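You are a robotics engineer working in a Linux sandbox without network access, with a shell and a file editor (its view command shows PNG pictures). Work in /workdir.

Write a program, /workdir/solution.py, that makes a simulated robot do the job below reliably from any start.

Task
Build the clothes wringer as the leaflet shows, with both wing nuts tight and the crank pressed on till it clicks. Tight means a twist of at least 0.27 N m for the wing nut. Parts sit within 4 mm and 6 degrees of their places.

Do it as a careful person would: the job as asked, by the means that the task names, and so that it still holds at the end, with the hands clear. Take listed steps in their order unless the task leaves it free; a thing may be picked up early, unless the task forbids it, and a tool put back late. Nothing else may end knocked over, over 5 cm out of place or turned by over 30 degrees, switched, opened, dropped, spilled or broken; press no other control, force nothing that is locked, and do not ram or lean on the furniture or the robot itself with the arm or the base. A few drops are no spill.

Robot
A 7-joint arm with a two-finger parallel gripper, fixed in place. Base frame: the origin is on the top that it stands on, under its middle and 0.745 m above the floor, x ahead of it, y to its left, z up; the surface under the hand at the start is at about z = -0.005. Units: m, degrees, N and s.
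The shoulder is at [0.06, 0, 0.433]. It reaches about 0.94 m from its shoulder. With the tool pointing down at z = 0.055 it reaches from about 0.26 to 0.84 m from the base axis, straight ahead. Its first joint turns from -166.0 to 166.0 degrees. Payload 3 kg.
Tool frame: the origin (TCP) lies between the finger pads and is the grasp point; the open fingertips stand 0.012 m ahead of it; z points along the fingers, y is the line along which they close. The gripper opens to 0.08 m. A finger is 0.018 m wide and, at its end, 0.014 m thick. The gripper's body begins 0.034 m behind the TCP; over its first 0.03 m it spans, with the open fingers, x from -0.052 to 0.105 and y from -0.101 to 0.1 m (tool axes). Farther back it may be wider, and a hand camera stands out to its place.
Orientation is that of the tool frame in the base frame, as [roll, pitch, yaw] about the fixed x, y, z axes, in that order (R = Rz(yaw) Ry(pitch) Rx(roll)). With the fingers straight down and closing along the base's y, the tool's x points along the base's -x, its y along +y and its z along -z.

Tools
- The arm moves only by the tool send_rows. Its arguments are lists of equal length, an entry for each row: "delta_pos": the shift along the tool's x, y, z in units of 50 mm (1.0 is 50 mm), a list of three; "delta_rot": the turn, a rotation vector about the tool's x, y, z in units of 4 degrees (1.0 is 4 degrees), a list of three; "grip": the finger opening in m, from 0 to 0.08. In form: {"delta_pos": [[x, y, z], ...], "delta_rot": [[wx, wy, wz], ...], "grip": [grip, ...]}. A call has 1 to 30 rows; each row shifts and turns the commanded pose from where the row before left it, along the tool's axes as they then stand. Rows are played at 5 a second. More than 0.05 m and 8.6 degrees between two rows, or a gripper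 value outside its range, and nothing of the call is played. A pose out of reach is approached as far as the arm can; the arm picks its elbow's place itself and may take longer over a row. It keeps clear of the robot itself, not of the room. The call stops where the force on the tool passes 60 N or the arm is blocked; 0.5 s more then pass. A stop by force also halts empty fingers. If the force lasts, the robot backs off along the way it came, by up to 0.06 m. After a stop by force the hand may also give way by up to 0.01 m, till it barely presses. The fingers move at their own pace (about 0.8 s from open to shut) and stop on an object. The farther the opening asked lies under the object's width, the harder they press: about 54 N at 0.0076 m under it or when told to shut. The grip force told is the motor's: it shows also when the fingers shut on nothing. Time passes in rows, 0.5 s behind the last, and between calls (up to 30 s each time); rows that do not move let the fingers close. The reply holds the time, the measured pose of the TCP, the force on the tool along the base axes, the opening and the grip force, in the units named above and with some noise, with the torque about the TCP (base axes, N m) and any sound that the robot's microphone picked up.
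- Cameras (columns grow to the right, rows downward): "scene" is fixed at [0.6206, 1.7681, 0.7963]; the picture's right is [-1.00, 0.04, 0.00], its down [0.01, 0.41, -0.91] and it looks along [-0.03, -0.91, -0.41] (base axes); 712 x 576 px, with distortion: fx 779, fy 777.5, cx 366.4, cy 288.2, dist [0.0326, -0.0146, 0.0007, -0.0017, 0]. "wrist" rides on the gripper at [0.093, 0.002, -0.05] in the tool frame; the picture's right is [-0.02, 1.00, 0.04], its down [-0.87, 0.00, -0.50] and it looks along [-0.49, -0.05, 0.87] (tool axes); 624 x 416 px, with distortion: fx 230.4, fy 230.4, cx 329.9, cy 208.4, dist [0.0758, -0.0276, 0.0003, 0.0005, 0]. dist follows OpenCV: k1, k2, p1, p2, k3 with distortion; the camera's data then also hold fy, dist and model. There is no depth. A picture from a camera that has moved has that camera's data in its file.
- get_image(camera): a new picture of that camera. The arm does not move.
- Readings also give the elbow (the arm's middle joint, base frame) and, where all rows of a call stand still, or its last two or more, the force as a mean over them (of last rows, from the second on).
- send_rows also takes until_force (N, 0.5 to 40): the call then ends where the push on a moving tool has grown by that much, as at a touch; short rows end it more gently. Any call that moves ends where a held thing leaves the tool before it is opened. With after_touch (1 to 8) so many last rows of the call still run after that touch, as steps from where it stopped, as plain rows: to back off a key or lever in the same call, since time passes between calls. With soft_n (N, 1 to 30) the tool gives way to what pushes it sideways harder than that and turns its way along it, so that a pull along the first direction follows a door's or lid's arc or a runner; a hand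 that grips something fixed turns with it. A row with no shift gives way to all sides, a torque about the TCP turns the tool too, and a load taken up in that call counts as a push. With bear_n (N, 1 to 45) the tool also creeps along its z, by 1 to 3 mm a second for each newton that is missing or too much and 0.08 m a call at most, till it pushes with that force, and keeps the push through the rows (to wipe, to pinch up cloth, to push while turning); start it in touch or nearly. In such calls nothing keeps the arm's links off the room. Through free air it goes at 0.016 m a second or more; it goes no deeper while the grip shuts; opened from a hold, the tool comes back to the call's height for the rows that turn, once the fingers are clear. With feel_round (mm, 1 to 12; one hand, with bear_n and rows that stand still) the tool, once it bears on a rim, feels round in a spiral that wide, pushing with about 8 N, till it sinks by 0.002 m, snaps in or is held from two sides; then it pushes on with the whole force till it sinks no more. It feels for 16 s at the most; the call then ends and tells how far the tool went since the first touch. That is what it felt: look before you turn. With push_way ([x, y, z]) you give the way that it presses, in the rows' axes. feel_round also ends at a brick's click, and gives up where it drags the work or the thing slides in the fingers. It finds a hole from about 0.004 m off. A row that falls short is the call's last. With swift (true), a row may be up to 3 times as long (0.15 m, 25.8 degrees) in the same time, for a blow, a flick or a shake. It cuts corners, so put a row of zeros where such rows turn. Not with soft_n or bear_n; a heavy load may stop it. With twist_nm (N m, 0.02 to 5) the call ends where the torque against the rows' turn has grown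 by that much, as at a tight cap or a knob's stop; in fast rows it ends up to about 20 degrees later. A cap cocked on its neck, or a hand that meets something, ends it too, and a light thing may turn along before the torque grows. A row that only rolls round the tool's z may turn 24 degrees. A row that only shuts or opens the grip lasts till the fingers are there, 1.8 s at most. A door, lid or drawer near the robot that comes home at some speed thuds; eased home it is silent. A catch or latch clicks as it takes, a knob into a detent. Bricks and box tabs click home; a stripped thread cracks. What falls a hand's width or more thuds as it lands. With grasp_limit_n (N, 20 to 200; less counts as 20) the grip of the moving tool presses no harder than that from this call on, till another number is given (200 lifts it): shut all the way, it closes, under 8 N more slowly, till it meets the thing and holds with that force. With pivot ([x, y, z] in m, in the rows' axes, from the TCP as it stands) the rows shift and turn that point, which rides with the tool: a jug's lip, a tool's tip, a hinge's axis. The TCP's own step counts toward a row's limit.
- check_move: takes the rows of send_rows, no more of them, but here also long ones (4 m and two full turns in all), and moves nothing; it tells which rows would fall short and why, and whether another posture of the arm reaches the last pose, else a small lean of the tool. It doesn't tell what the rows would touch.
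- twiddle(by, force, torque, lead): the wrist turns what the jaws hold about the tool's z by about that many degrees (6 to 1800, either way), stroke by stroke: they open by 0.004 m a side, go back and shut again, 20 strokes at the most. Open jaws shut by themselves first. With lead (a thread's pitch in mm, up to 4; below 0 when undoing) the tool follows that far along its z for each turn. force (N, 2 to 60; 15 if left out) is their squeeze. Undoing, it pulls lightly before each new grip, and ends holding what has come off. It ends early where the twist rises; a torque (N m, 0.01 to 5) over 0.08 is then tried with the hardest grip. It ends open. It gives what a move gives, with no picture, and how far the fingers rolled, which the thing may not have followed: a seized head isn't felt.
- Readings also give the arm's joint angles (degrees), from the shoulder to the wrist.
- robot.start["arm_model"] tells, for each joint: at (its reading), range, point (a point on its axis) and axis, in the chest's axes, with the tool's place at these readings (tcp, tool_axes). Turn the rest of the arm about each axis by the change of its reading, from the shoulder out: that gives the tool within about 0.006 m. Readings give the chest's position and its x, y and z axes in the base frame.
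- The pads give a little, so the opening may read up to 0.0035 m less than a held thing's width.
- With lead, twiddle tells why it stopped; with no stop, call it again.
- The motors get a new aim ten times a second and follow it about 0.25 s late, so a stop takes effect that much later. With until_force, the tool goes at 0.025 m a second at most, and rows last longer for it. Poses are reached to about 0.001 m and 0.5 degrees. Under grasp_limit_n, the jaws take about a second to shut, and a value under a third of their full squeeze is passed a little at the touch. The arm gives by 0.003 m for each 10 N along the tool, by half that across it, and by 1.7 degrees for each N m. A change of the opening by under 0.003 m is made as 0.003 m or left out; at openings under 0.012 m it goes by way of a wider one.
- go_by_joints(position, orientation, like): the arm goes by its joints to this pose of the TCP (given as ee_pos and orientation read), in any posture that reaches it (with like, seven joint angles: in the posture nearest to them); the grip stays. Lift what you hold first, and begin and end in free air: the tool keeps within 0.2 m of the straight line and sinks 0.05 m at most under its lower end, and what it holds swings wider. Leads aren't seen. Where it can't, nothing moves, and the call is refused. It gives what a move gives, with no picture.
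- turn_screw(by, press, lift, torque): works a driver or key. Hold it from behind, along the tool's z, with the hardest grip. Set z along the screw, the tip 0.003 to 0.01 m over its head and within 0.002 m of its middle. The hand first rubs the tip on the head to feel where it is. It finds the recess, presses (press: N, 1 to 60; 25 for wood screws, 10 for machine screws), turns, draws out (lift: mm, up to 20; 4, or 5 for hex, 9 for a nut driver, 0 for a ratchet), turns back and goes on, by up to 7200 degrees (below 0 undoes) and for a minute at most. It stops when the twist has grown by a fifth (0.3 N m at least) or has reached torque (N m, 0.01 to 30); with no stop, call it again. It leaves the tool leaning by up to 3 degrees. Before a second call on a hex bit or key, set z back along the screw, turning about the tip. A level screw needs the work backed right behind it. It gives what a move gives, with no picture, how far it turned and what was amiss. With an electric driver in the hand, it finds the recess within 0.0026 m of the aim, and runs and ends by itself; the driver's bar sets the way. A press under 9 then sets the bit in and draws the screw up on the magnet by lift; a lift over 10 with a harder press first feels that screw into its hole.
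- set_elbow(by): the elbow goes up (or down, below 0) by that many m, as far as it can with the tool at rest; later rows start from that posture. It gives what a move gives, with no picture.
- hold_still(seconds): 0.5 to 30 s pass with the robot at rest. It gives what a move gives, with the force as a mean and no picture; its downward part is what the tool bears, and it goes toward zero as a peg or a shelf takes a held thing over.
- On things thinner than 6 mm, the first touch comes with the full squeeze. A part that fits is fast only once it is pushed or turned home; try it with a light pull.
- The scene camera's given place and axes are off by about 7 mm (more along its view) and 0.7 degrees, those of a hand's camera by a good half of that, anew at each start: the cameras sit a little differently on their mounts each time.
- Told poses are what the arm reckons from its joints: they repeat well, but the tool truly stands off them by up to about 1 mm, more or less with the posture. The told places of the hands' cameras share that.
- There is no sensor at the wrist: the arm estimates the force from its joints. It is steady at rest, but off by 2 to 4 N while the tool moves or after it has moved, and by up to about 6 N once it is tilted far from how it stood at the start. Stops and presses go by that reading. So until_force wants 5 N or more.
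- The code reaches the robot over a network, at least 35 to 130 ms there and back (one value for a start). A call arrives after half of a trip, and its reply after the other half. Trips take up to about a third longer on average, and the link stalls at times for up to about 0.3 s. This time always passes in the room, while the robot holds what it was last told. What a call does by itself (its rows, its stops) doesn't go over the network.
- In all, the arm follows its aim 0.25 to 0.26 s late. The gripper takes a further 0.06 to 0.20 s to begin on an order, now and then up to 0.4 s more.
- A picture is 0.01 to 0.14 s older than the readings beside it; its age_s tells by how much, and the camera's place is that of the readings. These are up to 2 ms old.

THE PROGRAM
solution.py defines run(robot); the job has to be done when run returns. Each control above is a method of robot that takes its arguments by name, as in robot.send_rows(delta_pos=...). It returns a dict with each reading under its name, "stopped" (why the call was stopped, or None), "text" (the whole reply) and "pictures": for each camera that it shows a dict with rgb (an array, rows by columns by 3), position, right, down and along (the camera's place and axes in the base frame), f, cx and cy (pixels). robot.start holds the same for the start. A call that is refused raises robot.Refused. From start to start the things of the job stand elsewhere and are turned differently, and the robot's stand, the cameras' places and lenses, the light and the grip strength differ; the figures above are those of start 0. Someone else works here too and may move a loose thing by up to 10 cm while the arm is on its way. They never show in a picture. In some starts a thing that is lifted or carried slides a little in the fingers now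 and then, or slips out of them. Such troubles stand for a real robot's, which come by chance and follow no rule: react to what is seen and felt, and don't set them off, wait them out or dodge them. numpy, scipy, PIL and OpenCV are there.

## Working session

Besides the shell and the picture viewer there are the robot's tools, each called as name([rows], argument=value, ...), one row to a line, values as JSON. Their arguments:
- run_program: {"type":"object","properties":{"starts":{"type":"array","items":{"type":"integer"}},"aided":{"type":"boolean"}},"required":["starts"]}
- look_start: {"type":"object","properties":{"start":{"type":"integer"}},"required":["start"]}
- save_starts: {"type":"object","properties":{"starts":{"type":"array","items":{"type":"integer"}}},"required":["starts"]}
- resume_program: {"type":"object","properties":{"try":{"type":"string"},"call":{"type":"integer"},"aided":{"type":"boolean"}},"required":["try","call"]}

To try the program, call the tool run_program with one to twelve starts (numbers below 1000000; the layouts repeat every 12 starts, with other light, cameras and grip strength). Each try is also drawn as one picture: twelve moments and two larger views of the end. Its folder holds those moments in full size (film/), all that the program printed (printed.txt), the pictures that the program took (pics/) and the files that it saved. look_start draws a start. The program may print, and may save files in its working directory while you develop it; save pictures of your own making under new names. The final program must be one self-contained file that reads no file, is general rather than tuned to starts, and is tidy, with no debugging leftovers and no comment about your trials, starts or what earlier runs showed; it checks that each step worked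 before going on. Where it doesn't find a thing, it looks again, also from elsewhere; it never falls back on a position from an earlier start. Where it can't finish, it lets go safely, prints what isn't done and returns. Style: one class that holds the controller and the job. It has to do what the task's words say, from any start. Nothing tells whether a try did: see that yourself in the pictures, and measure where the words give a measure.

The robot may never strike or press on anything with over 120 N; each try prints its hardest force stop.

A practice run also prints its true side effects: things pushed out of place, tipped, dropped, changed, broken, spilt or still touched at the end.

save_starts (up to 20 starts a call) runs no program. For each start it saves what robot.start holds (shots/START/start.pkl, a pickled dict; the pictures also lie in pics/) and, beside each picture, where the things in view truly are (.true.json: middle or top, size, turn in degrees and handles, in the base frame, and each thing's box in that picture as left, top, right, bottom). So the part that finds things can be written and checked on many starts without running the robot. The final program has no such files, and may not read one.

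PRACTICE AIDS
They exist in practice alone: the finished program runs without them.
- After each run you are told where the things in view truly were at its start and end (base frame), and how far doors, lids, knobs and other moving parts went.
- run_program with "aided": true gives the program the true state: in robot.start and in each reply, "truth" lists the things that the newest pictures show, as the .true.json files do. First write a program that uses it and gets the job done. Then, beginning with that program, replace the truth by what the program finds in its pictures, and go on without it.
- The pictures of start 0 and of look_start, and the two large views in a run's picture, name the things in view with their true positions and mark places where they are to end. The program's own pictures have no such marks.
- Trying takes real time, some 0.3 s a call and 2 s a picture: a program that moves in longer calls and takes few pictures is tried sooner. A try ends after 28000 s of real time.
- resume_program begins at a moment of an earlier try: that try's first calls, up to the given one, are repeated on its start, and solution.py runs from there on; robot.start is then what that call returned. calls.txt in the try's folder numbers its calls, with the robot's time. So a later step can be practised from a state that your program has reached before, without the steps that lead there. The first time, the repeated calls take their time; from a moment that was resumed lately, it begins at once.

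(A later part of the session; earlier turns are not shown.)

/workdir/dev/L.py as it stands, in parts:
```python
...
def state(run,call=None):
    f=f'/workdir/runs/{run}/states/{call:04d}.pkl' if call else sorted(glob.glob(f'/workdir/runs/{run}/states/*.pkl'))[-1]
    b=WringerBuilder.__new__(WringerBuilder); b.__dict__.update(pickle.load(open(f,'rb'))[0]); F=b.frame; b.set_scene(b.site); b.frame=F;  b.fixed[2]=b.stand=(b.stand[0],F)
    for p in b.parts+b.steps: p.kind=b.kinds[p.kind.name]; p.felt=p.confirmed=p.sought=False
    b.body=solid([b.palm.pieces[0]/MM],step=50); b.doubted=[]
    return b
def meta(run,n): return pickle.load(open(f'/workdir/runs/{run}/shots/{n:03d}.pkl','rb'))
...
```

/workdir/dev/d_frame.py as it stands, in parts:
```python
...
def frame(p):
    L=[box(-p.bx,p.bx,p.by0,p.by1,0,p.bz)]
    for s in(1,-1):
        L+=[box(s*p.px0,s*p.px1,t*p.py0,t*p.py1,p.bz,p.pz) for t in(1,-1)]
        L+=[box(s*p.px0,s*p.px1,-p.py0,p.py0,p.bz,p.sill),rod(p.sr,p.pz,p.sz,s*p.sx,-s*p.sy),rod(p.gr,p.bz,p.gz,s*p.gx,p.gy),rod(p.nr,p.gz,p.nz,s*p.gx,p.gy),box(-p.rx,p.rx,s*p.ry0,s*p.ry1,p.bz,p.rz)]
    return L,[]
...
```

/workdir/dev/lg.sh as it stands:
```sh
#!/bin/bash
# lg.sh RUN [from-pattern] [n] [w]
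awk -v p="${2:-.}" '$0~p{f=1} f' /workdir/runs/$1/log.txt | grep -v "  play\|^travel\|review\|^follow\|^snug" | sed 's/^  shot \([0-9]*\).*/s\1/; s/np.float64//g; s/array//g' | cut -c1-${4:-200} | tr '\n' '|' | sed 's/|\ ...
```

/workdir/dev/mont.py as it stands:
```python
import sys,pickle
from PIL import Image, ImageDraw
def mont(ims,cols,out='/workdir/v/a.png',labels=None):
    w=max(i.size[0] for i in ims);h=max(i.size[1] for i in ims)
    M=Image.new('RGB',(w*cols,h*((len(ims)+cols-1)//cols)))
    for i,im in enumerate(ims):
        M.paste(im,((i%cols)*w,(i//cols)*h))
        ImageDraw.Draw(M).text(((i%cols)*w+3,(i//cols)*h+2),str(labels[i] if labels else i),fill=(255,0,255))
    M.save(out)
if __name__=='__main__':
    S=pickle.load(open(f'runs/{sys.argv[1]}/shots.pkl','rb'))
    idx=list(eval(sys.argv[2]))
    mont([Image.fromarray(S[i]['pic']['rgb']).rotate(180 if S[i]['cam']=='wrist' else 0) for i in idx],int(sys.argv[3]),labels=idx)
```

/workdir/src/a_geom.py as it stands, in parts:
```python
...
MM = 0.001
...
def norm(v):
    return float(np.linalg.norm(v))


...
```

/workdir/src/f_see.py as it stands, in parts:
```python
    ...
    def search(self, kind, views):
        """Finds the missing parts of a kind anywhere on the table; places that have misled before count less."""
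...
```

```bash
cd /workdir && awk '/== CHECK 16 /{f=1} f' runs/052_start313/log.txt | sed -n 22,75p | cut -c1-200
```

```text
  play 9 {'until_force': 9} at [ 199.1 -238.2    8.8] err [ 0.2  0.  -0.7] 0.08 [-1.2, 0.3, -1.6] open 0.0321 q [22.0, 60.0, 7.0, 93.0, -12.0, 28.0, 6.0] 
  play 2 {'until_force': 9} at [ 199.  -238.4    6.3] err [ 0.3 -0.1 -0.4] 0.18 [-1.9, 0.4, -0.7] open 0.0321 q [23.0, 60.0, 7.0, 92.0, -12.0, 28.0, 6.0] 
  play 2 {'grasp_limit_n': 200} at [ 199.  -238.3    6.1] err [ 0.2 -0.1 -0.6] 0.18 [-1.7, 0.4, -0.5] open 0.0179 q [23.0, 60.0, 7.0, 92.0, -12.0, 28.0, 6.0] 
took guide width 20.2 17.9 [-0.1  0.   0.1] 51.3
  play 6  at [ 199.2 -238.1   30.5] err [-0.1 -0.1 -1.2] 0.18 [-3.2, 0.7, -1.0] open 0.0179 q [22.0, 56.0, 7.0, 95.0, -12.0, 29.0, 6.0] 
travel [ 270.8 -135.9   30.7] [110, 109] False
  play 30  at [ 270.6 -135.3   34.3] err [-0.3 -0.5 -1.4] 0.1 [-1.5, 1.1, -2.0] open 0.0179 q [-2.0, 53.0, 31.0, 116.0, -60.0, 28.0, -136.0] 
  play 2 {'until_force': 10} at [ 270.6 -135.5   31.5] err [-0.4 -0.8 -0.3] 0.28 [-2.0, 1.0, -1.5] open 0.0179 q [-2.0, 53.0, 31.0, 116.0, -60.0, 28.0, -136.0] 
  shot 101 call 569 real 2147 cpu 98 sim 1093.2
hold guide 0.2 [-0.  -0.  -0.2] [-0.   0.3 -0.1] [0.58, 0.61, 0.59] TRUE[-0.1  1.1 -1.1] tilt 90 TRUE[-0.1  1.2 -1. ] tilt 90
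  play 9 {'until_force': 7} at [ 270.4 -136.7   15.3] err [ 0.4 -0.5 -0.7] 0.06 [-1.7, 0.0, -1.4] open 0.0179 q [-2.0, 56.0, 30.0, 114.0, -62.0, 28.0, -135.0] 
  play 2  at [ 270.4 -136.7   15.2] err [ 0.4 -0.5 -0.8] 0.06 [-1.7, -0.1, -1.6] open 0.0239 q [-2.0, 56.0, 30.0, 114.0, -62.0, 28.0, -135.0] 
  play 9  at [ 271.4 -136.2   46.1] err [-0.2 -0.6 -0.7] 0.15 [-1.6, 0.5, -2.2] open 0.0239 q [-4.0, 52.0, 33.0, 117.0, -60.0, 30.0, -136.0] 
plan guide moves 1 cost 8.7 at [ 273.  -124.6    9.5] up [-1.  0.  0.] l45 h259 > l45 h60 drop 0 w20 G[-5.3  0.  18.8] 
travel [ 257.6 -201.9   74.6] [80, 82] False
  play 27  at [ 257.3 -202.2   74.1] err [ 0.4  0.  -0.5] 0.17 [-1.9, 0.6, -2.1] open 0.0319 q [26.0, 45.0, 7.0, 109.0, -11.0, 26.0, 11.0] 
  shot 102 call 574 real 2161 cpu 99 sim 1105.7
travel [ 269.3 -143.1   51.6] [82, 80] False
  play 10  at [ 269.3 -142.4   55.7] err [-0.5 -0.5 -0.9] 0.45 [-0.9, 0.3, -1.8] open 0.0319 q [27.0, 63.0, 9.0, 77.0, -6.0, 86.0, 7.0] 
  play 3 {'until_force': 10} at [ 269.3 -143.6   51.5] err [ 0.  -0.1 -0.8] 0.24 [-1.1, -0.7, -1.4] open 0.0319 q [26.0, 64.0, 9.0, 76.0, -5.0, 86.0, 6.0] 
  shot 103 call 577 real 2164 cpu 99 sim 1109.7
  review crank 1 0.55
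inspect guide 0.95 (0.7, 0.97, 0.0) moved [ 1.2  0.4 -0.1] 0.0 TRUE[-0.4  0.8  1.1] tilt 90
  play 2  at [ 269.2 -143.5   40.4] err [-0.8 -0.3  0.1] 0.08 [-1.2, -0.4, -1.0] open 0.0319 q [27.0, 65.0, 9.0, 74.0, -6.0, 86.0, 6.0] 
  play 9 {'until_force': 9} at [ 268.6 -144.5   16.9] err [-0.5 -0.3 -0.7] 0.31 [-1.7, 0.3, -1.9] open 0.0319 q [27.0, 69.0, 9.0, 71.0, -6.0, 86.0, 6.0] 
  play 2 {'until_force': 9} at [ 268.2 -144.5   14.7] err [ 0.  -0.6 -0.7] 0.09 [-0.9, -0.3, -1.9] open 0.0319 q [27.0, 69.0, 9.0, 71.0, -6.0, 85.0, 6.0] 
  play 2 {'grasp_limit_n': 200} at [ 268.3 -144.5   14.7] err [ 0.  -0.5 -0.7] 0.09 [-1.1, -0.1, -1.8] open 0.0181 q [27.0, 69.0, 9.0, 71.0, -6.0, 85.0, 6.0] 
took guide width 20.2 18.1 [0.3 0.4 0.3] 52.0
  play 6  at [ 268.  -144.5   39.7] err [ 0.2 -0.8 -0.7] 0.09 [-1.6, -0.4, -2.5] open 0.0181 q [27.0, 65.0, 9.0, 74.0, -5.0, 86.0, 6.0] 
travel [-67.3 -55.2 122.1] [110, 189] False
  play 27  at [-61.2 -54.2 182.8] err [-4.8  3.9  0.7] 0.84 [-16.1, 8.5, 3.6] open 0.0181 q [-14.0, 66.0, 31.0, 57.0, -29.0, 110.0, -177.0] 
REPLAN False False True
travel [-64.7 -55.9 122.1] [190, 189] False
  play 10  at [-70.1 -58.8 181.7] err [ 5.7 -2.1 -0.4] 0.88 [5.3, 3.1, -1.6] open 0.0181 q [-14.0, 59.0, 33.0, 71.0, -46.0, 102.0, -196.0] 
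REPLAN False False True
travel [-67.3 -55.2 122.1] [189, 189] False
  play 10  at [-65.6 -55.2 181.9] err [-1.1  1.3 -0.2] 0.41 [-1.4, 6.5, -3.3] open 0.0181 q [-15.0, 66.0, 32.0, 57.0, -30.0, 110.0, -177.0] 
  play 18 {'until_force': 10} at [-65.1 -56.  180.9] err [-1.8  3.2 58.6] 0.52 [-1.4, 0.9, -1.9] open 0.0181 q [-15.0, 66.0, 32.0, 57.0, -30.0, 110.0, -177.0] stopped in row 4: the force on the tool c
  play 18 {'until_force': 10} at [-65.5 -57.3 179.2] err [ 0.4  2.8 57.1] 0.26 [0.8, 0.3, -3.0] open 0.0181 q [-14.0, 66.0, 32.0, 56.0, -30.0, 110.0, -177.0] stopped in row 4: the force on the tool ch
  play 18 {'until_force': 10} at [-65.3 -57.1 179.5] err [ 0.1  2.7 57.4] 0.29 [-0.7, 0.1, -1.6] open 0.0181 q [-15.0, 66.0, 32.0, 57.0, -30.0, 110.0, -177.0] stopped in row 3: the force on the tool c
REPLAN False False True
travel [-64.7 -55.9 122.1] [187, 189] False
  play 10  at [-61.6 -56.7 180.8] err [-1.4  2.9 -1.3] 0.75 [-3.9, 6.7, -2.3] open 0.0181 q [-13.0, 59.0, 32.0, 72.0, -45.0, 102.0, -196.0] 
  play 18 {'until_force': 10} at [-62.6 -58.8 172.7] err [ 0.8  3.4 50.6] 0.41 [-0.2, 1.3, -1.1] open 0.0181 q [-12.0, 60.0, 32.0, 71.0, -45.0, 102.0, -196.0] stopped in row 6: the force on the tool c
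  play 16 {'until_force': 10} at [-63.6 -59.1 171.5] err [ 1.7  2.9 49.4] 0.29 [-0.5, 1.4, -0.3] open 0.0181 q [-12.0, 60.0, 31.0, 70.0, -45.0, 102.0, -196.0] stopped in row 4: the force on the tool c
  play 16 {'until_force': 10} at [-63.6 -59.1 171.4] err [ 1.7  2.9 49.3] 0.17 [0.2, 0.5, -0.8] open 0.0181 q [-12.0, 60.0, 31.0, 70.0, -45.0, 102.0, -196.0] stopped in row 4: the force on the tool ch
REPLAN False False False
travel [ 270.5 -137.5   34.9] [178, 110] False
  play 14  at [ 271.7 -135.8   40.4] err [-2.1 -0.1  0.5] 0.14 [0.3, -0.6, -2.5] open 0.0181 q [2.0, 67.0, 38.0, 88.0, -34.0, 78.0, -157.0] 
  play 3 {'until_force': 10} at [ 270.3 -137.2   35.3] err [-0.1 -0.2  0.4] 0.19 [-0.3, 0.3, -1.1] open 0.0181 q [2.0, 68.0, 38.0, 87.0, -34.0, 78.0, -157.0] 
  shot 104 call 595 real 2270 cpu 100 sim 1145.8
hold guide 0.1 [-0.1 -0.   0.1] [ 0.  -0.3 -0. ] [0.55, 0.57, 0.57] TRUE[-1.2 -0.3  0.2] tilt 171 TRUE[-1.2 -0.3  0.1] tilt 171
  play 9 {'until_force': 7} at [ 270.5 -138.1   20.6] err [0.3 0.3 1.1] 0.34 [0.2, -0.3, 1.9] open 0.0181 q [3.0, 69.0, 37.0, 85.0, -35.0, 77.0, -157.0] 
  play 2  at [ 270.6 -138.1   19.4] err [ 0.3  0.4 -0.1] 0.34 [-0.1, -1.0, -1.0] open 0.0241 q [3.0, 70.0, 37.0, 85.0, -35.0, 77.0, -157.0] 
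```

```bash
cd /workdir && awk '/== CHECK 16 /{f=1} f' runs/052_start313/log.txt | sed -n 76,260p | grep -v "shot\|review" | grep -B3 "REPLAN\|DROPPED" | sed -e 's/stopped in row/ST/; s/the force on the tool//; s/open 0.0[0-9]* //; s/\.0,/,/g; s/until_force/uf/' | cut -c1-150; ls runs/052_start313 runs/052_start313/film
```

```text
hold guide 0.3 [-0.1  0.   0.1] [-0.  -0.5 -0. ] [0.52, 0.55, 0.55] TRUE[-0.3  1.3  0.7] tilt 178 TRUE[-0.3  1.4  0.6] tilt 178
  play 18 {'uf': 10} at [-64.5 -52.5 167.9] err [ 0.4  0.7 42.8] 0.13 [-1.9, 0.5, -0.9] q [-2, 34, 3, 109, -10, 43, -33.0] ST 8:  changed by as much a
  play 14 {'uf': 10} at [-64.5 -52.3 167.9] err [ 0.2  0.4 43.3] 0.16 [-1.7, 0.3, -1.6] q [-2, 34, 3, 109, -10, 43, -33.0] ST 4:  changed by as much a
REPLAN False False True
--
hold guide 0.2 [-0.   0.   0.1] [-0.1 -0.4 -0. ] [0.53, 0.55, 0.55] TRUE[0.2 0.3 0.1] tilt 179 TRUE[ 0.2  0.4 -0. ] tilt 179
  play 18 {'uf': 10} at [-64.9 -52.1 167.9] err [-0.7 -0.1 42.9] 0.33 [-1.7, 0.2, -1.4] q [-2, 34, 3, 109, -10, 44, -33.0] ST 8:  changed by as much a
  play 14 {'uf': 10} at [-65.6 -52.3 168. ] err [ 0.9 -0.4 43.4] 0.11 [-1.7, 0.6, -0.9] q [-2, 34, 3, 109, -10, 44, -33.0] ST 3:  changed by as much a
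REPLAN False False False
--
  play 10  at [-67.4 -54.9 182.2] err [-0.1 -0.3 -0.3] 0.23 [-1.2, 0, -1.7] q [3, 54, -2, 71, -4, 93, -8.0] 
  play 18 {'uf': 10} at [-68.  -55.4 165.8] err [ 0.6 -0.6 43.1] 0.41 [-2.1, -1.4, -1.4] q [3, 55, -2, 70, -4, 92, -8.0] ST 8:  changed by as much as 
  play 14 {'uf': 10} at [-67.  -55.  165.8] err [-0.2  0.1 43.3] 0.23 [-1.8, -0.8, -2.0] q [3, 55, -2, 70, -4, 92, -8.0] ST 3:  changed by as much as 
REPLAN False False True
--
  play 11  at [-64.7 -55.2 182.2] err [-0.4 -0.4 -0.3] 0.72 [-0.1, -1.4, -1.5] q [7, 47, -1, 83, -20, 82, -27.0] 
  play 18 {'uf': 10} at [-65.  -55.9 165.9] err [ 0.  -0.5 43.2] 0.84 [0.6, -0.5, -1.9] q [8, 49, -2, 82, -20, 82, -26.0] ST 8:  changed by as much as
  play 14 {'uf': 10} at [-65.3 -56.1 165.9] err [ 0.6 -0.3 43.4] 0.36 [0.5, 0.4, -0.8] q [8, 49, -2, 82, -20, 82, -26.0] ST 3:  changed by as much as 
REPLAN False False True
--
  play 10  at [-67.6 -55.5 181.6] err [ 0.5  0.  -0.9] 0.59 [-0.9, -1.7, -1.3] q [3, 54, -2, 70, -4, 94, -9.0] 
  play 18 {'uf': 10} at [-67.3 -55.8 165.8] err [ 1.   0.4 42.6] 1.06 [-1.2, -1.1, -1.4] q [3, 55, -2, 70, -4, 92, -9.0] ST 8:  changed by as much as 
  play 14 {'uf': 10} at [-67.  -55.7 165.8] err [ 0.3  0.6 43.3] 0.24 [-0.7, -1.1, -1.6] q [3, 55, -2, 70, -4, 92, -9.0] ST 3:  changed by as much as 
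REPLAN False False True
--
  play 11  at [-64.1 -55.1 182.3] err [-0.9  0.  -0.2] 0.37 [-0.4, 0.8, -0.8] q [8, 47, -1, 83, -20, 82, -26.0] 
  play 18 {'uf': 10} at [-64.7 -55.6 165.9] err [-0.8 -0.2 43.3] 0.66 [0.3, 0.2, -0.3] q [8, 49, -2, 82, -20, 82, -26.0] ST 8:  changed by as much as 
  play 14 {'uf': 10} at [-64.9 -55.  165.8] err [-0.4 -0.7 43.3] 0.17 [-1.4, -0.3, -1.4] q [8, 49, -2, 82, -20, 82, -26.0] ST 3:  changed by as much a
REPLAN False False False
travel [ 269.9 -140.5   33.1] [188, 109] False
  play 15  at [ 270.4 -140.4   57.7] err [-0.5  0.3 19.6] 0.36 [-0.2, -0.1, -1.9] q [26, 57, 9, 87, -6, 75, 7.0] ST 14: the held thing left the tool; 
DROPPED guide 0.0 0.0183
--
  play 19  at [-61.  -58.3 181.4] err [ 0.7 -0.1  0.2] 0.13 [-0.6, -1, 0.9] q [55, 69, -54, 87, -0, 76, 119.0] 
  play 19 {'uf': 10} at [-61.1 -57.8 164.7] err [ 0.8 -0.6 43.7] 0.33 [0.2, 1.1, 0.9] q [59, 78, -61, 86, 10, 76, 113.0] ST 8:  changed by as much as 
  play 14 {'uf': 10} at [-61.  -57.8 164.6] err [ 0.3 -0.4 43.4] 0.44 [-0.3, 1.6, 1.0] q [58, 78, -61, 86, 10, 76, 114.0] ST 3:  changed by as much as
REPLAN False False True
--
  play 3  at [-59.6 -58.  181.4] err [-0.5  0.7  0.2] 0.44 [-0.9, -0.5, -0.3] q [60, 76, -62, 88, 10, 75, 113.0] 
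  play 19 {'uf': 10} at [-61.  -57.7 164.6] err [-0.3  0.2 43.6] 0.91 [-0.5, 0.9, 0.4] q [59, 77, -61, 87, 10, 75, 114.0] ST 8:  changed by as much as
  play 14 {'uf': 10} at [-60.9 -57.9 164.6] err [ 0.3 -0.3 43.4] 0.52 [0.2, 1.7, -1.2] q [59, 77, -61, 87, 10, 75, 114.0] ST 3:  changed by as much as
REPLAN False False False
--
hold guide 0.1 [-0.1 -0.  -0.1] [ 0.1 -0.2  0. ] [0.54, 0.55, 0.55] TRUE[ 0.5  0.5 -0.3] tilt 180 TRUE[ 0.4  0.4 -0.3] tilt 180
  play 19 {'uf': 10} at [-65.5 -54.3 165.7] err [ 0.8  0.6 43.3] 0.5 [-0.4, 0, -0.7] q [22, 46, -24, 92, 8, 67, -29.0] ST 8:  changed by as much as wa
  play 14 {'uf': 10} at [-65.5 -54.4 165.7] err [ 1.   0.6 43. ] 0.28 [-0.4, 0.1, -1.1] q [22, 46, -23, 92, 8, 67, -29.0] ST 3:  changed by as much as
REPLAN False False True
runs/052_start313:
calls.txt
film
film.png
log.txt
pics
printed.txt
shots
solution.py
states
tiles

runs/052_start313/film:
00_0s.png
01_41s.png
02_118s.png
03_177s.png
04_251s.png
05_349s.png
06_480s.png
07_665s.png
08_923s.png
09_1082s.png
10_1265s.png
11_1464s.png
```

View /workdir/runs/052_start313/film.png

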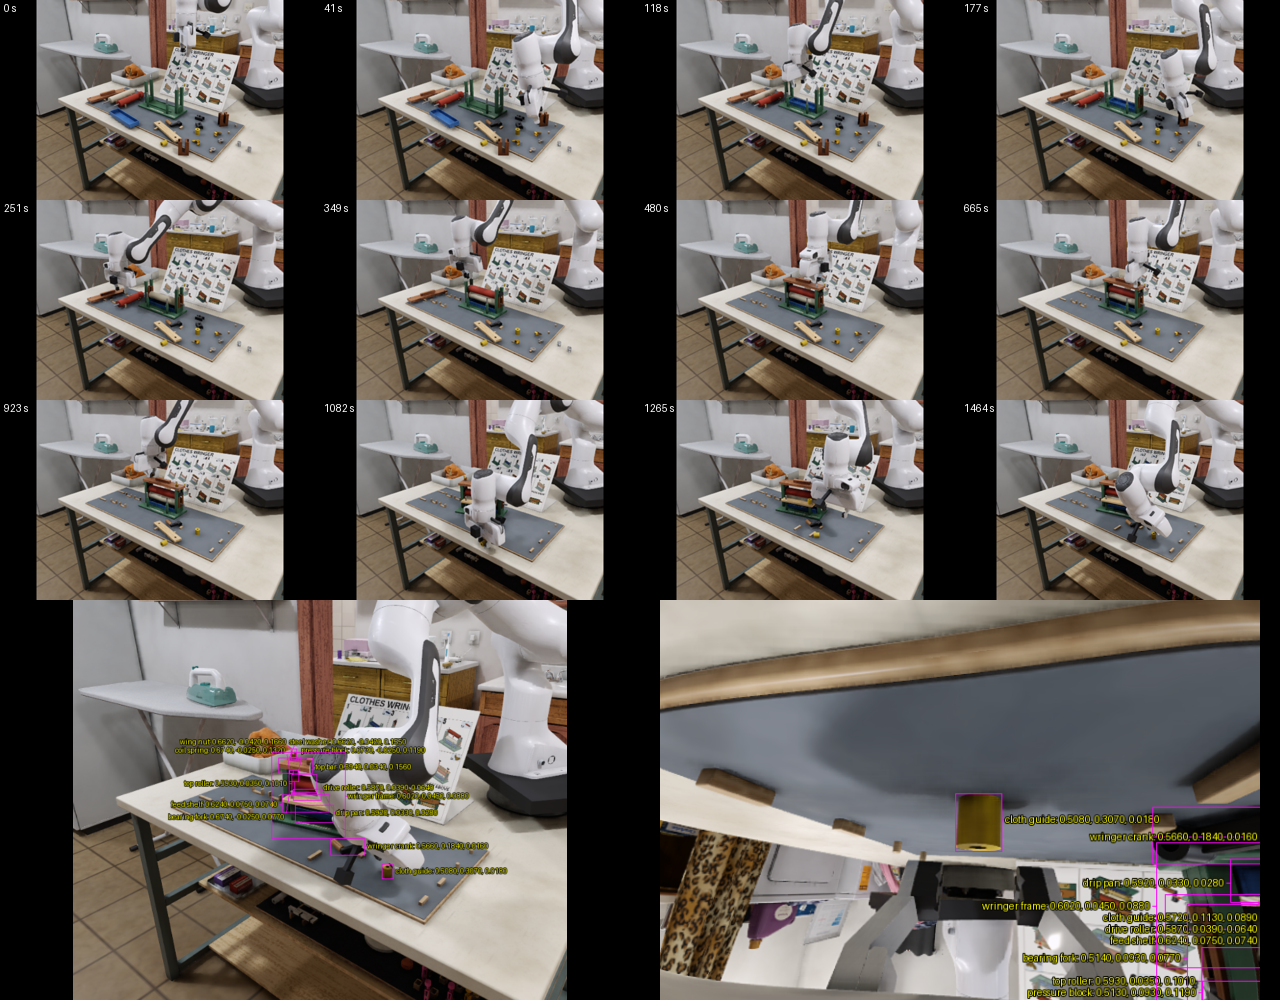

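```bash
cd /workdir && grep -n -i "frame\|pushed\|60 N\|passed" runs/052_start313/log.txt | cut -c1-260 | head -20; cd dev; cat > e2.py <<'E'
exec(open('/workdir/dev/L.py').read())
run='052_start313'
for f in sorted(os.listdir(f'/workdir/runs/{run}/states'))[-6:]:
    b=state(run,int(f[:4])); print(f,b.frame[:3,3]/MM,np.degrees(np.arctan2(b.frame[1,0],b.frame[0,0])).round(1),b.site[:3,3]/MM,b.scale,[ (s.T[:3,3]/MM).round().tolist() for s in b.steps[15:17]])
E
python e2.py; bash lg.sh 052_start313 "CHECK 14 " 30 170 2>/dev/null || (cd ..; bash dev/lg.sh 052_start313 "CHECK 14 " 30 170)
```

```text
40:frame [584.6  13.    7.5] 0.9673 [ 0.5 -1.8 -4. ] 0.5814
1022:  play 7  at [-64.8 -59.5 167.8] err [-60.9 -52.7  65.3] 10.29 [-2.4, -0.1, -1.6] open 0.0183 q [-1.0, 35.0, 3.0, 107.0, -10.0, 45.0, -32.0] stopped in row 4: the force on the tool passed its limit at 60 N (the readings are from after the stop); the comma
0243.pkl [584.65  12.97   7.54] 131.3 [584.65  12.97   7.54] 0.967319964135353 [[580.0, 95.0, 78.0], [665.0, -2.0, 78.0]]
0263.pkl [584.65  12.97   7.54] 131.3 [584.65  12.97   7.54] 0.967319964135353 [[580.0, 95.0, 78.0], [665.0, -2.0, 78.0]]
0388.pkl [584.65  12.97   7.54] 131.3 [584.65  12.97   7.54] 0.967319964135353 [[580.0, 95.0, 78.0], [665.0, -2.0, 78.0]]
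0504.pkl [584.65  12.97   7.54] 131.3 [584.65  12.97   7.54] 0.967319964135353 [[580.0, 95.0, 78.0], [665.0, -2.0, 78.0]]
0527.pkl [584.65  12.97   7.54] 131.3 [584.65  12.97   7.54] 0.967319964135353 [[580.0, 95.0, 78.0], [665.0, -2.0, 78.0]]
0551.pkl [584.65  12.97   7.54] 131.3 [584.65  12.97   7.54] 0.967319964135353 [[580.0, 95.0, 78.0], [665.0, -2.0, 78.0]]
== CHECK 14 call 504 real 2003 cpu 93 sim 970.9
plan shelf moves 1 cost 12.7 at [ 161.8 -174.3    7.2] up [-0. -0.  1.] l13 h341 > l34 h0 drop 21 w34 G[ 0.  -2.3 13.3] |s87
inspect shelf 0.89 (0.67, 0.92, 0.06) moved [ 0.4 -0.  -0.2] 0.8 TRUE[-0.4  0.2 -0.3] tilt 0
took shelf width 34.1 32.6 [ 0.2 -0.3 -0.4] 51.8|s88
hold shelf 0.6 [-0.1  0.   0. ] [-0.4  0.2 -0.2] [0.7, 0.7] TRUE[-0.7  0.4  0.6] tilt 20 TRUE[-0.7  0.4  0.6] tilt 20
left 1.9 of 5.6 [0. 0. 0.] TRUE[-0.7  0.7  0.6] tilt 20|s89
hold shelf 0.6 [-0.1 -0.  -0. ] [-0.4  0.2 -0.2] [0.68, 0.69] TRUE[-0.7  0.9  0.8] tilt 20 TRUE[-0.6  0.8  0.8] tilt 20|s90
seen shelf 1 [0.72, 0.72, 0.57] [-0.3  0.3 -0.1] 0.8 merit 0.57 seat TRUE[-0.3  0.6 -0.1] tilt 0
== CHECK 15 call 527 real 2047 cpu 95 sim 1008.1
plan guide moves 1 cost 6.3 at [266.7 -98.9  -0.5] up [ 0. -0.  1.] l16 h258 > l16 h270 drop 0 w20 G[ 2.1  0.  20.8] |s91|s92
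inspect guide 0.99 (0.75, 0.97, 0.0) moved [-0.   0.3  0. ] 0.0 TRUE[0.1 0.3 0.2] tilt 0
took guide width 20.2 19.5 [-0.1 -0.1 -0.5] 52.0|s93
hold guide 0.1 [-0.1  0.  -0.1] [ 0. -0.  0.] [0.57, 0.57, 0.57] TRUE[0.1 0.2 0.4] tilt 0 TRUE[0.2 0.1 0.4] tilt 0
left 0.5 of 18.4 [0. 0. 0.] TRUE[-0.1  1.2  0.5] tilt 0|s94|s95|s96|s97
seen guide 1 [0.46, 0.45, 0.46] [-0.  -0.2  0.3] 0.1 merit 0.53 seat TRUE[-0.1  1.5  0.1] tilt 0
== CHECK 16 call 551 real 2097 cpu 97 sim 1053.7
plan guide moves 1 cost 15.4 at [ 197.  -248.9    0.3] up [-1. -0. -0.] l30 h79 > l60 h105 drop 0 w20 G[-6.5  0.  17.3] |s98
inspect guide 0.83 (0.59, 0.94, 0.0) moved [ 0.7  0.3 -0. ] 0.7 TRUE[-0.7  0.9  0.9] tilt 90
plan guide moves 2 cost 19.3 at [ 200.6 -228.     0.2] up [-1.  0. -0.] l0 h260 > l0 h79 drop 0 w20 G[-7.   0.  10.6] |s99|s100
inspect guide 0.92 (0.63, 0.94, 0.0) moved [-0.2  0.3 -1.4] 0.6 TRUE[-0.4  0.9 -0.4] tilt 90
took guide width 20.2 17.9 [-0.1  0.   0.1] 51.3|s101
hold guide 0.2 [-0.  -0.  -0.2] [-0.   0.3 -0.1] [0.58, 0.61, 0.59] TRUE[-0.1  1.1 -1.1] tilt 90 TRUE[-0.1  1.2 -1. ] tilt 90
plan guide moves 1 cost 8.7 at [ 273.  -124.6    9.5] up [-1.  0.  0.] l45 h259 > l45 h60 drop 0 w20 G[-5.3  0.  18.8] |s102|s103
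inspect guide 0.95 (0.7, 0.97, 0.0) moved [ 1.2  0.4 -0.1] 0.0 TRUE[-0.4  0.8  1.1] tilt 90
took guide width 20.2 18.1 [0.3 0.4 0.3] 52.0
REPLAN False False True
REPLAN False False True
REPLAN False False True
REPLAN False False False|s104
hold guide 0.1 [-0.1 -0.   0.1] [ 0.  -0.3 -0. ] [0.55, 0.57, 0.57] TRUE[-1.2 -0.3  0.2] tilt 171 TRUE[-1.2 -0.3  0.1] tilt 171
```

```bash
cd /workdir/dev; cat > e2.py <<'E'
exec(open('/workdir/dev/L.py').read())
run='052_start313'
for n in range(88,110):
    d=meta(run,n); print(n,[(t['name'][:9],np.round(np.array(t['centre'])[:2]*1000).tolist(),[v for k,v in t.items() if 'turn' in k or 'yaw' in k]) for t in d['truth'] or [] if t['name'] in('top bar','wringer frame')])
E
python e2.py; cd ..; grep -n "def pushed_frame" -B1 -A50 src/f_see.py | cut -d- -f2- | cut -c1-200 | head -75;  awk '/== CHECK 15 /{f=1} f' runs/052_start313/log.txt | sed -n 22,62p | sed -e 's/stopped in row/ST/; s/the force on the tool//; s/\.0,/,/g; s/until_force/uf/' | cut -c1-160
```

```text
88 [('top bar', [585.0, 13.0], [-49.0])]
89 [('top bar', [585.0, 13.0], [-49.0])]
90 [('top bar', [585.0, 13.0], [-49.0])]
91 [('top bar', [585.0, 13.0], [-49.0])]
92 [('top bar', [585.0, 13.0], [-49.0])]
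93 [('top bar', [585.0, 13.0], [-49.0])]
94 [('top bar', [585.0, 13.0], [-49.0])]
95 [('top bar', [585.0, 13.0], [-49.0])]
96 [('top bar', [585.0, 13.0], [-49.0])]
97 [('top bar', [585.0, 13.0], [-49.0])]
98 [('top bar', [585.0, 13.0], [-49.0])]
99 [('top bar', [596.0, 43.0], [-31.0])]
100 [('top bar', [596.0, 43.0], [-31.0])]
101 [('top bar', [596.0, 43.0], [-31.0])]
102 [('top bar', [596.0, 43.0], [-31.0])]
103 [('top bar', [596.0, 43.0], [-31.0])]
104 [('top bar', [596.0, 43.0], [-31.0])]
105 [('top bar', [596.0, 43.0], [-31.0])]
106 [('top bar', [596.0, 43.0], [-31.0])]
107 [('top bar', [594.0, 34.0], [-36.0])]
108 [('top bar', [594.0, 34.0], [-36.0])]
109 [('top bar', [594.0, 34.0], [-36.0])]

54:    def pushed_frame(self, views, reach=0.012, turns=(0,)):
        """The frame's new pose if the pictures show that it has been pushed, else None."""
        s, others = self.stand[0], self.scenery()[1:]
        rough = max((best_shift(s, self.frame @ turn(EZ, a), views, grid(reach, 0.003), 2, others, 120) for a in turns),
                    key=lambda f: f[0])[1]
        fits = [refine(s, T, views, (4, 3, 2, 1.3, 0.9, 0.6), others, LEVEL) for T in (self.frame, rough)]
        score, T = max(((support(s, T, views, others), T) for T in fits), key=lambda f: f[0])
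        moved = np.linalg.norm(apply(T, s.corners) - apply(self.frame, s.corners), axis=1).max()
        log("follow", len(views), round(support(*self.stand, views, others), 2), round(score, 2), (T - self.frame)[:3, 3] @ self.frame[:3, :3] / MM, round(turn_between(T, self.frame), 2))  # DEV
        return T if moved > MM and score > max(0.3, 1.15 * support(*self.stand, views, others)) else None

    def follow_frame(self):
        """Looks where the frame now stands; all that is fitted to it has gone along."""
        self.grip = 0.08
        views = self.look_round(self.frame[:3, 3], 240, 3)
        T = self.pushed_frame(views, 0.11, range(-24, 25, 3)) if len(views) > 1 else None
        if T is not None:
            log("FRAME MOVED")  # DEV
            for thing in self.steps + [part for part in self.parts if part.seat]:
                thing.T = T @ inverse(self.frame) @ thing.T
            self.frame = T
            self.fixed[2] = self.stand = (self.stand[0], T)

    def look_from(self, stances):
        """Pictures from those of the stances that the arm can take."""
        return [self.picture() for stance in stances if self.travel(self.stance(*stance))]

    def balance(self, view):
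        """Notes where the view shows the hand and the board, and the board's colour in it."""
        view.blind = blind_spot(view, self.body, view.tool)
        view.free = ~(view.blind | covered(view, self.hand(view.tool, view.opening)[1:]))
        if self.site is None:
            return
        x, y = np.meshgrid(np.linspace(*BOARD_X, 80), np.linspace(*BOARD_Y, 30))
        pixels = project(view, apply(self.site, np.stack([x, y, 0 * x], -1) * self.scale * MM))
        rim = np.vstack([pixels[0], pixels[:, -1], pixels[-1, ::-1], pixels[::-1, 0]])
        view.board = cv2.fillPoly(np.zeros(view.free.shape, np.uint8), [np.clip(rim, -1e6, 1e6).astype(np.int32)], 1)
        shown = pixels[in_sight(view, pixels)]
        if len(shown) > 60:
            self.grey = np.log(np.median(sample(view.rgb, shown), axis=0) + 8).astype(np.float32)
        view.grey = self.grey

    def scenery(self, but=None):
        """All that can hide something: (solid, pose) pairs."""
        return [self.stand] + [(p.kind.solid, self.tool @ self.hold if p is self.held else p.T)
                               for p in self.parts if p is not but and p.T is not None]

    def explained(self, kind, view, others):
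        """The pixels whose colour is owed to other things; the shelf's are left out if the part can lie on it."""
        return covered(view, [thing for thing in others if kind.large or thing[0] is not self.kinds["shelf"].solid])

  play 3  at [ 65.  -52.6 116. ] err [-0.1 -0.2  0. ] 0.19 [-1.3, 0.5, -1.1] open 0.0195 q [7, 34, 5, 118, -15, 42, -18.0] 
  play 2  at [ 64.4 -52.  112.1] err [-0.3 -0.8 -0.1] 0.21 [-1, 0, -1.4] open 0.0195 q [8, 35, 4, 118, -16, 42, -17.0] 
  play 11 {'uf': 7} at [ 64.7 -52.8  91.2] err [-0.1 -0.6  1.4] 0.34 [-1.1, 0.7, 1.9] open 0.0195 q [8, 38, 4, 117, -16, 40, -16.0] 
left 0.5 of 18.4 [0. 0. 0.] TRUE[-0.1  1.2  0.5] tilt 0
  play 2  at [ 64.9 -52.7  89.4] err [-0.3 -0.5 -0.4] 0.34 [-1.5, 0.5, 0.0] open 0.0253 q [8, 38, 4, 117, -16, 40, -16.0] 
  play 20  at [ 64.7 -53.2 189.6] err [-0.3 -0.7 -0.6] 0.39 [-1.3, 1, -2.2] open 0.0253 q [6, 25, 6, 120, -13, 50, -20.0] 
  shot 94 call 545 real 2087 cpu 96 sim 1042.7
follow 1 0.25 0.32 [-0.5  0.8  0. ] 0.32
travel [  0.   0. 240.] [202, 247] False
  play 16  at [ -0.2  -0.  239.2] err [ 0.2 -0.2 -0.8] 0.16 [-1.8, 0.8, -1.1] open 0.0799 q [-18, 14, 18, 132, -7, 35, -115.0] 
  shot 95 call 547 real 2091 cpu 96 sim 1046.7
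travel [  0.   0. 240.] [247, 247] False
  play 13  at [ -0.1   0.1 239.4] err [ 0.  -0.2 -0.6] 0.16 [-1.9, -0.1, -2.5] open 0.0799 q [-7, 13, 8, 133, -3, 34, -38.0] 
  shot 96 call 549 real 2093 cpu 96 sim 1050.1
travel [  0.   0. 240.] [247, 247] False
  play 14  at [ -0.4  -0.6 239.6] err [ 0.7  0.1 -0.4] 0.3 [-0.6, 0.2, -2.1] open 0.0799 q [3, 13, -2, 132, 1, 35, 40.0] 
  shot 97 call 551 real 2096 cpu 96 sim 1053.7
follow 3 0.5 0.51 [ 0.6  0.1 -0. ] 0.39
seen guide 1 [0.46, 0.45, 0.46] [-0.  -0.2  0.3] 0.1 merit 0.53 seat TRUE[-0.1  1.5  0.1] tilt 0
== CHECK 16 call 551 real 2097 cpu 97 sim 1053.7
plan guide moves 1 cost 15.4 at [ 197.  -248.9    0.3] up [-1. -0. -0.] l30 h79 > l60 h105 drop 0 w20 G[-6.5  0.  17.3] 
travel [ 211.5 -173.    65.4] [247, 150] False
  play 30  at [ 189.7 -155.   152.5] err [-0.2  0.   0. ] 0.22 [-0.5, -0.8, -2.1] open 0.0321 q [-9, 37, 34, 119, -36, 35, -134.0] 
  play 7  at [ 211.6 -173.    65.6] err [0.  0.1 0.2] 0.29 [-0.9, 1.3, -1.7] open 0.0321 q [-4, 51, 31, 110, -48, 32, -151.0] 
  shot 98 call 554 real 2104 cpu 97 sim 1063.3
travel [ 200.2 -231.9   42.4] [73, 80] False
  play 8  at [ 200.5 -234.1   49.2] err [1.5 1.6 1.8] 0.51 [-2.6, 2.2, -1.0] open 0.0321 q [16, 57, 5, 92, -120, -2, -72.0] 
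  play 3 {'uf': 10} at [ 198.2 -235.    49.1] err [3.7 0.5 6.6] 0.53 [-2.6, 1.1, -1.6] open 0.0321 q [16, 57, 5, 92, -120, -2, -72.0] 
  review crank 1 0.46
inspect guide 0.83 (0.59, 0.94, 0.0) moved [ 0.7  0.3 -0. ] 0.7 TRUE[-0.7  0.9  0.9] tilt 90
plan guide moves 2 cost 19.3 at [ 200.6 -228.     0.2] up [-1.  0. -0.] l0 h260 > l0 h79 drop 0 w20 G[-7.   0.  10.6] 
travel [ 188.2 -297.5   65.3] [80, 110] False
  play 30  at [ 187.5 -295.3  100.2] err [-1.2 -2.  -2.2] 0.65 [-2, 0.7, -2.2] open 0.0321 q [22, 56, 9, 82, -10, 43, 4.0] 
  play 2  at [ 188.  -294.9   63.8] err [-1.8 -1.8 -1.5] 0.51 [-2.1, 1.2, -1.7] open 0.0321 q [23, 61, 8, 79, -11, 41, 4.0] 
  shot 99 call 559 real 2128 cpu 98 sim 1075.8
travel [ 198.8 -238.4   42.3] [71, 80] False
  play 4  at [ 198.1 -238.7   41.8] err [ 0.6 -0.4 -0.5] 0.3 [-2.6, 1, -2.9] open 0.0321 q [22, 55, 7, 95, -12, 30, 5.0] 
  shot 100 call 561 real 2129 cpu 98 sim 1077.4
inspect guide 0.92 (0.63, 0.94, 0.0) moved [-0.2  0.3 -1.4] 0.6 TRUE[-0.4  0.9 -0.4] tilt 90
  play 2  at [ 199.6 -238.6   29.7] err [ 0.3  0.1 -0.5] 0.03 [-1.3, 0.5, -0.8] open 0.0321 q [22, 57, 7, 95, -12, 29, 6.0] 
  play 9 {'uf': 9} at [ 199.1 -238.2    8.8] err [ 0.2  0.  -0.7] 0.08 [-1.2, 0.3, -1.6] open 0.0321 q [22, 60, 7, 93, -12, 28, 6.0] 
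```

```bash
cd /workdir; grep -l "FRAME MOVED" runs/*/log.txt; sed -n 552,562p runs/052_start313/calls.txt | cut -c1-200; cd dev; cat > e2.py <<'E'
import pickle,glob,numpy as np,sys
# jumps of the frame (or of the fitted pan) between successive shots in all aided runs
for r in sorted(glob.glob('/workdir/runs/0[2-5]*_start*')):
    last=None
    for f in sorted(glob.glob(r+'/shots/*.pkl')):
        d=pickle.load(open(f,'rb'))
        seated=any(n=='pan' and st for n,T,st in d.get('parts',[]))
        for t in d.get('truth') or []:
            if t['name']=='drip pan' and seated:
                c=np.array(t['centre'])[:2]*1000; a=[v for k,v in t.items() if 'turn' in k or 'yaw' in k][0]
                if last is not None and np.linalg.norm(c-last[0])>5: print(r[14:],last[2],f[-7:-4],(c-last[0]).round(),a-last[1])
                last=(c,a,f[-7:-4])
E
timeout 550 python e2.py
```

```text
runs/019_start2/log.txt
runs/019_start9/log.txt
runs/023_start2/log.txt
runs/030_start26/log.txt
runs/042_start52/log.txt
runs/049_start85/log.txt
552 1061.3 s send_rows
553 1063.3 s send_rows
554 1063.4 s get_image
555 1065.8 s send_rows
556 1067.1 s send_rows
557 1074.8 s send_rows
558 1075.8 s send_rows
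559 1075.9 s get_image
560 1077.4 s send_rows
561 1077.5 s get_image
562 1078.7 s send_rows
049_start85 107 108 [  4. -10.] 0.0
052_start313 098 099 [11. 30.] 17.0
052_start313 106 107 [-3. -9.] -5.0
```

```bash
cd /workdir/dev; cat > e2.py <<'E'
import pickle,glob,numpy as np,sys,re
NM={'drip pan':'pan','top bar':'bar','feed shelf':'shelf','bearing fork':'fork','pressure block':'block','cloth guide':'guide'}
def nm(t): return NM.get(t['name'],t['name'].split()[-1] if 'roller' not in t['name'] else t['name'])
ang=lambda t:[v for k,v in t.items() if 'turn' in k or 'yaw' in k][0]
for r in sorted(glob.glob('/workdir/runs/0[45]*_start*')):
    try: L=open(r+'/log.txt').read()
    except: continue
    m=re.search(r'\nLOST (\w+)',L)
    if not m: continue
    n=int(re.findall(r'  shot (\d+)',L[:m.start()])[-1]); out=[]
    for k in range(max(2,n-3),n+1):
        try: A,B=([t for t in pickle.load(open(f'{r}/shots/{j:03d}.pkl','rb'))['truth'] or [] if nm(t)==m[1]] for j in (k-1,k))
        except: continue
        if len(A)==len(B):
            for a,b in zip(A,B):
                d=(np.array(b['centre'])-a['centre'])*1000
                if np.linalg.norm(d)>5: out.append((k-n,int(np.linalg.norm(d)),(ang(b)-ang(a)+180)%360-180))
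    print(r[14:],m[1],out)
E
timeout 550 python e2.py; cd ..; grep -n "def wrist_shape" -A8 src/b_shapes.py; grep -n "keep_out" src/*.py | head -3 | cut -c1-200
```

```text
041_start46 nut []
042_start48 nut []
042_start49 guide [(0, 94, -4.0)]
042_start52 shelf []
042_start54 crank [(-1, 53, -51.0)]
042_start57 nut []
043_start52 shelf []
044_start61 top []
044_start62 block [(0, 82, 13.0)]
044_start63 nut []
044_start65 crank [(-2, 55, 106.0), (-1, 55, 21.0), (0, 61, -42.0)]
044_start66 drive []
044_start67 block []
044_start68 nut []
044_start69 nut []
044_start70 guide []
044_start71 block [(-3, 51, -2.0), (0, 57, -15.0)]
047_start84 crank [(-2, 131, 35.0), (-1, 15, -1.0)]
047_start86 spring []
047_start87 nut []
047_start88 guide [(-3, 15, -36.0)]
047_start89 guide []
047_start90 nut []
047_start92 block [(-1, 15, -37.0)]
047_start93 guide [(-1, 73, 6.0)]
047_start94 washer []
047_start95 guide []
049_start202 nut []
049_start206 guide [(-1, 22, -3.0), (0, 38, -2.0)]
049_start207 block [(-3, 232, -91.0), (-2, 51, 0.0)]
049_start209 pan [(-1, 66, 4.0), (0, 13, -1.0)]
049_start211 nut []
051_start310 crank [(-1, 51, 0.0)]
052_start307 spring [(0, 82, -1.0)]
052_start314 pan [(-1, 59, 0.0), (0, 8, 0.0)]
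052_start315 block [(-3, 232, -91.0), (-2, 51, 0.0)]
052_start317 pan []
052_start322 spring [(-1, 60, 0.0)]
105:def wrist_shape():
106-    """The wrist joint and the end of the forearm, which runs along z."""
107-    return [np.vstack([circle(radius, z, sides=8) for radius, z in ((66, -130), (66, 28), (34, 64))])], []
108-
109-
110-def robot_shape(margin):
111-    """The robot's plinth, with a margin round it, and its trunk, in the base frame."""
112-    plinth = np.vstack([rod(30 + margin, -20, 135, s * 152, t * 152, 12) for s in SIDES for t in SIDES])
113-    return [plinth, rod(115, 107, 520, 30, 0, 10)], []
src/f_see.py:19:        self.keep_out = (solid(*robot_shape(18), step=15), np.eye(4))
src/g_plan.py:23:        pairs = [(wrist, thing) for thing in things] + [((self.body, T), self.keep_out)]
src/g_plan.py:39:        things = self.obstacles(self.held) + [self.keep_out]
```

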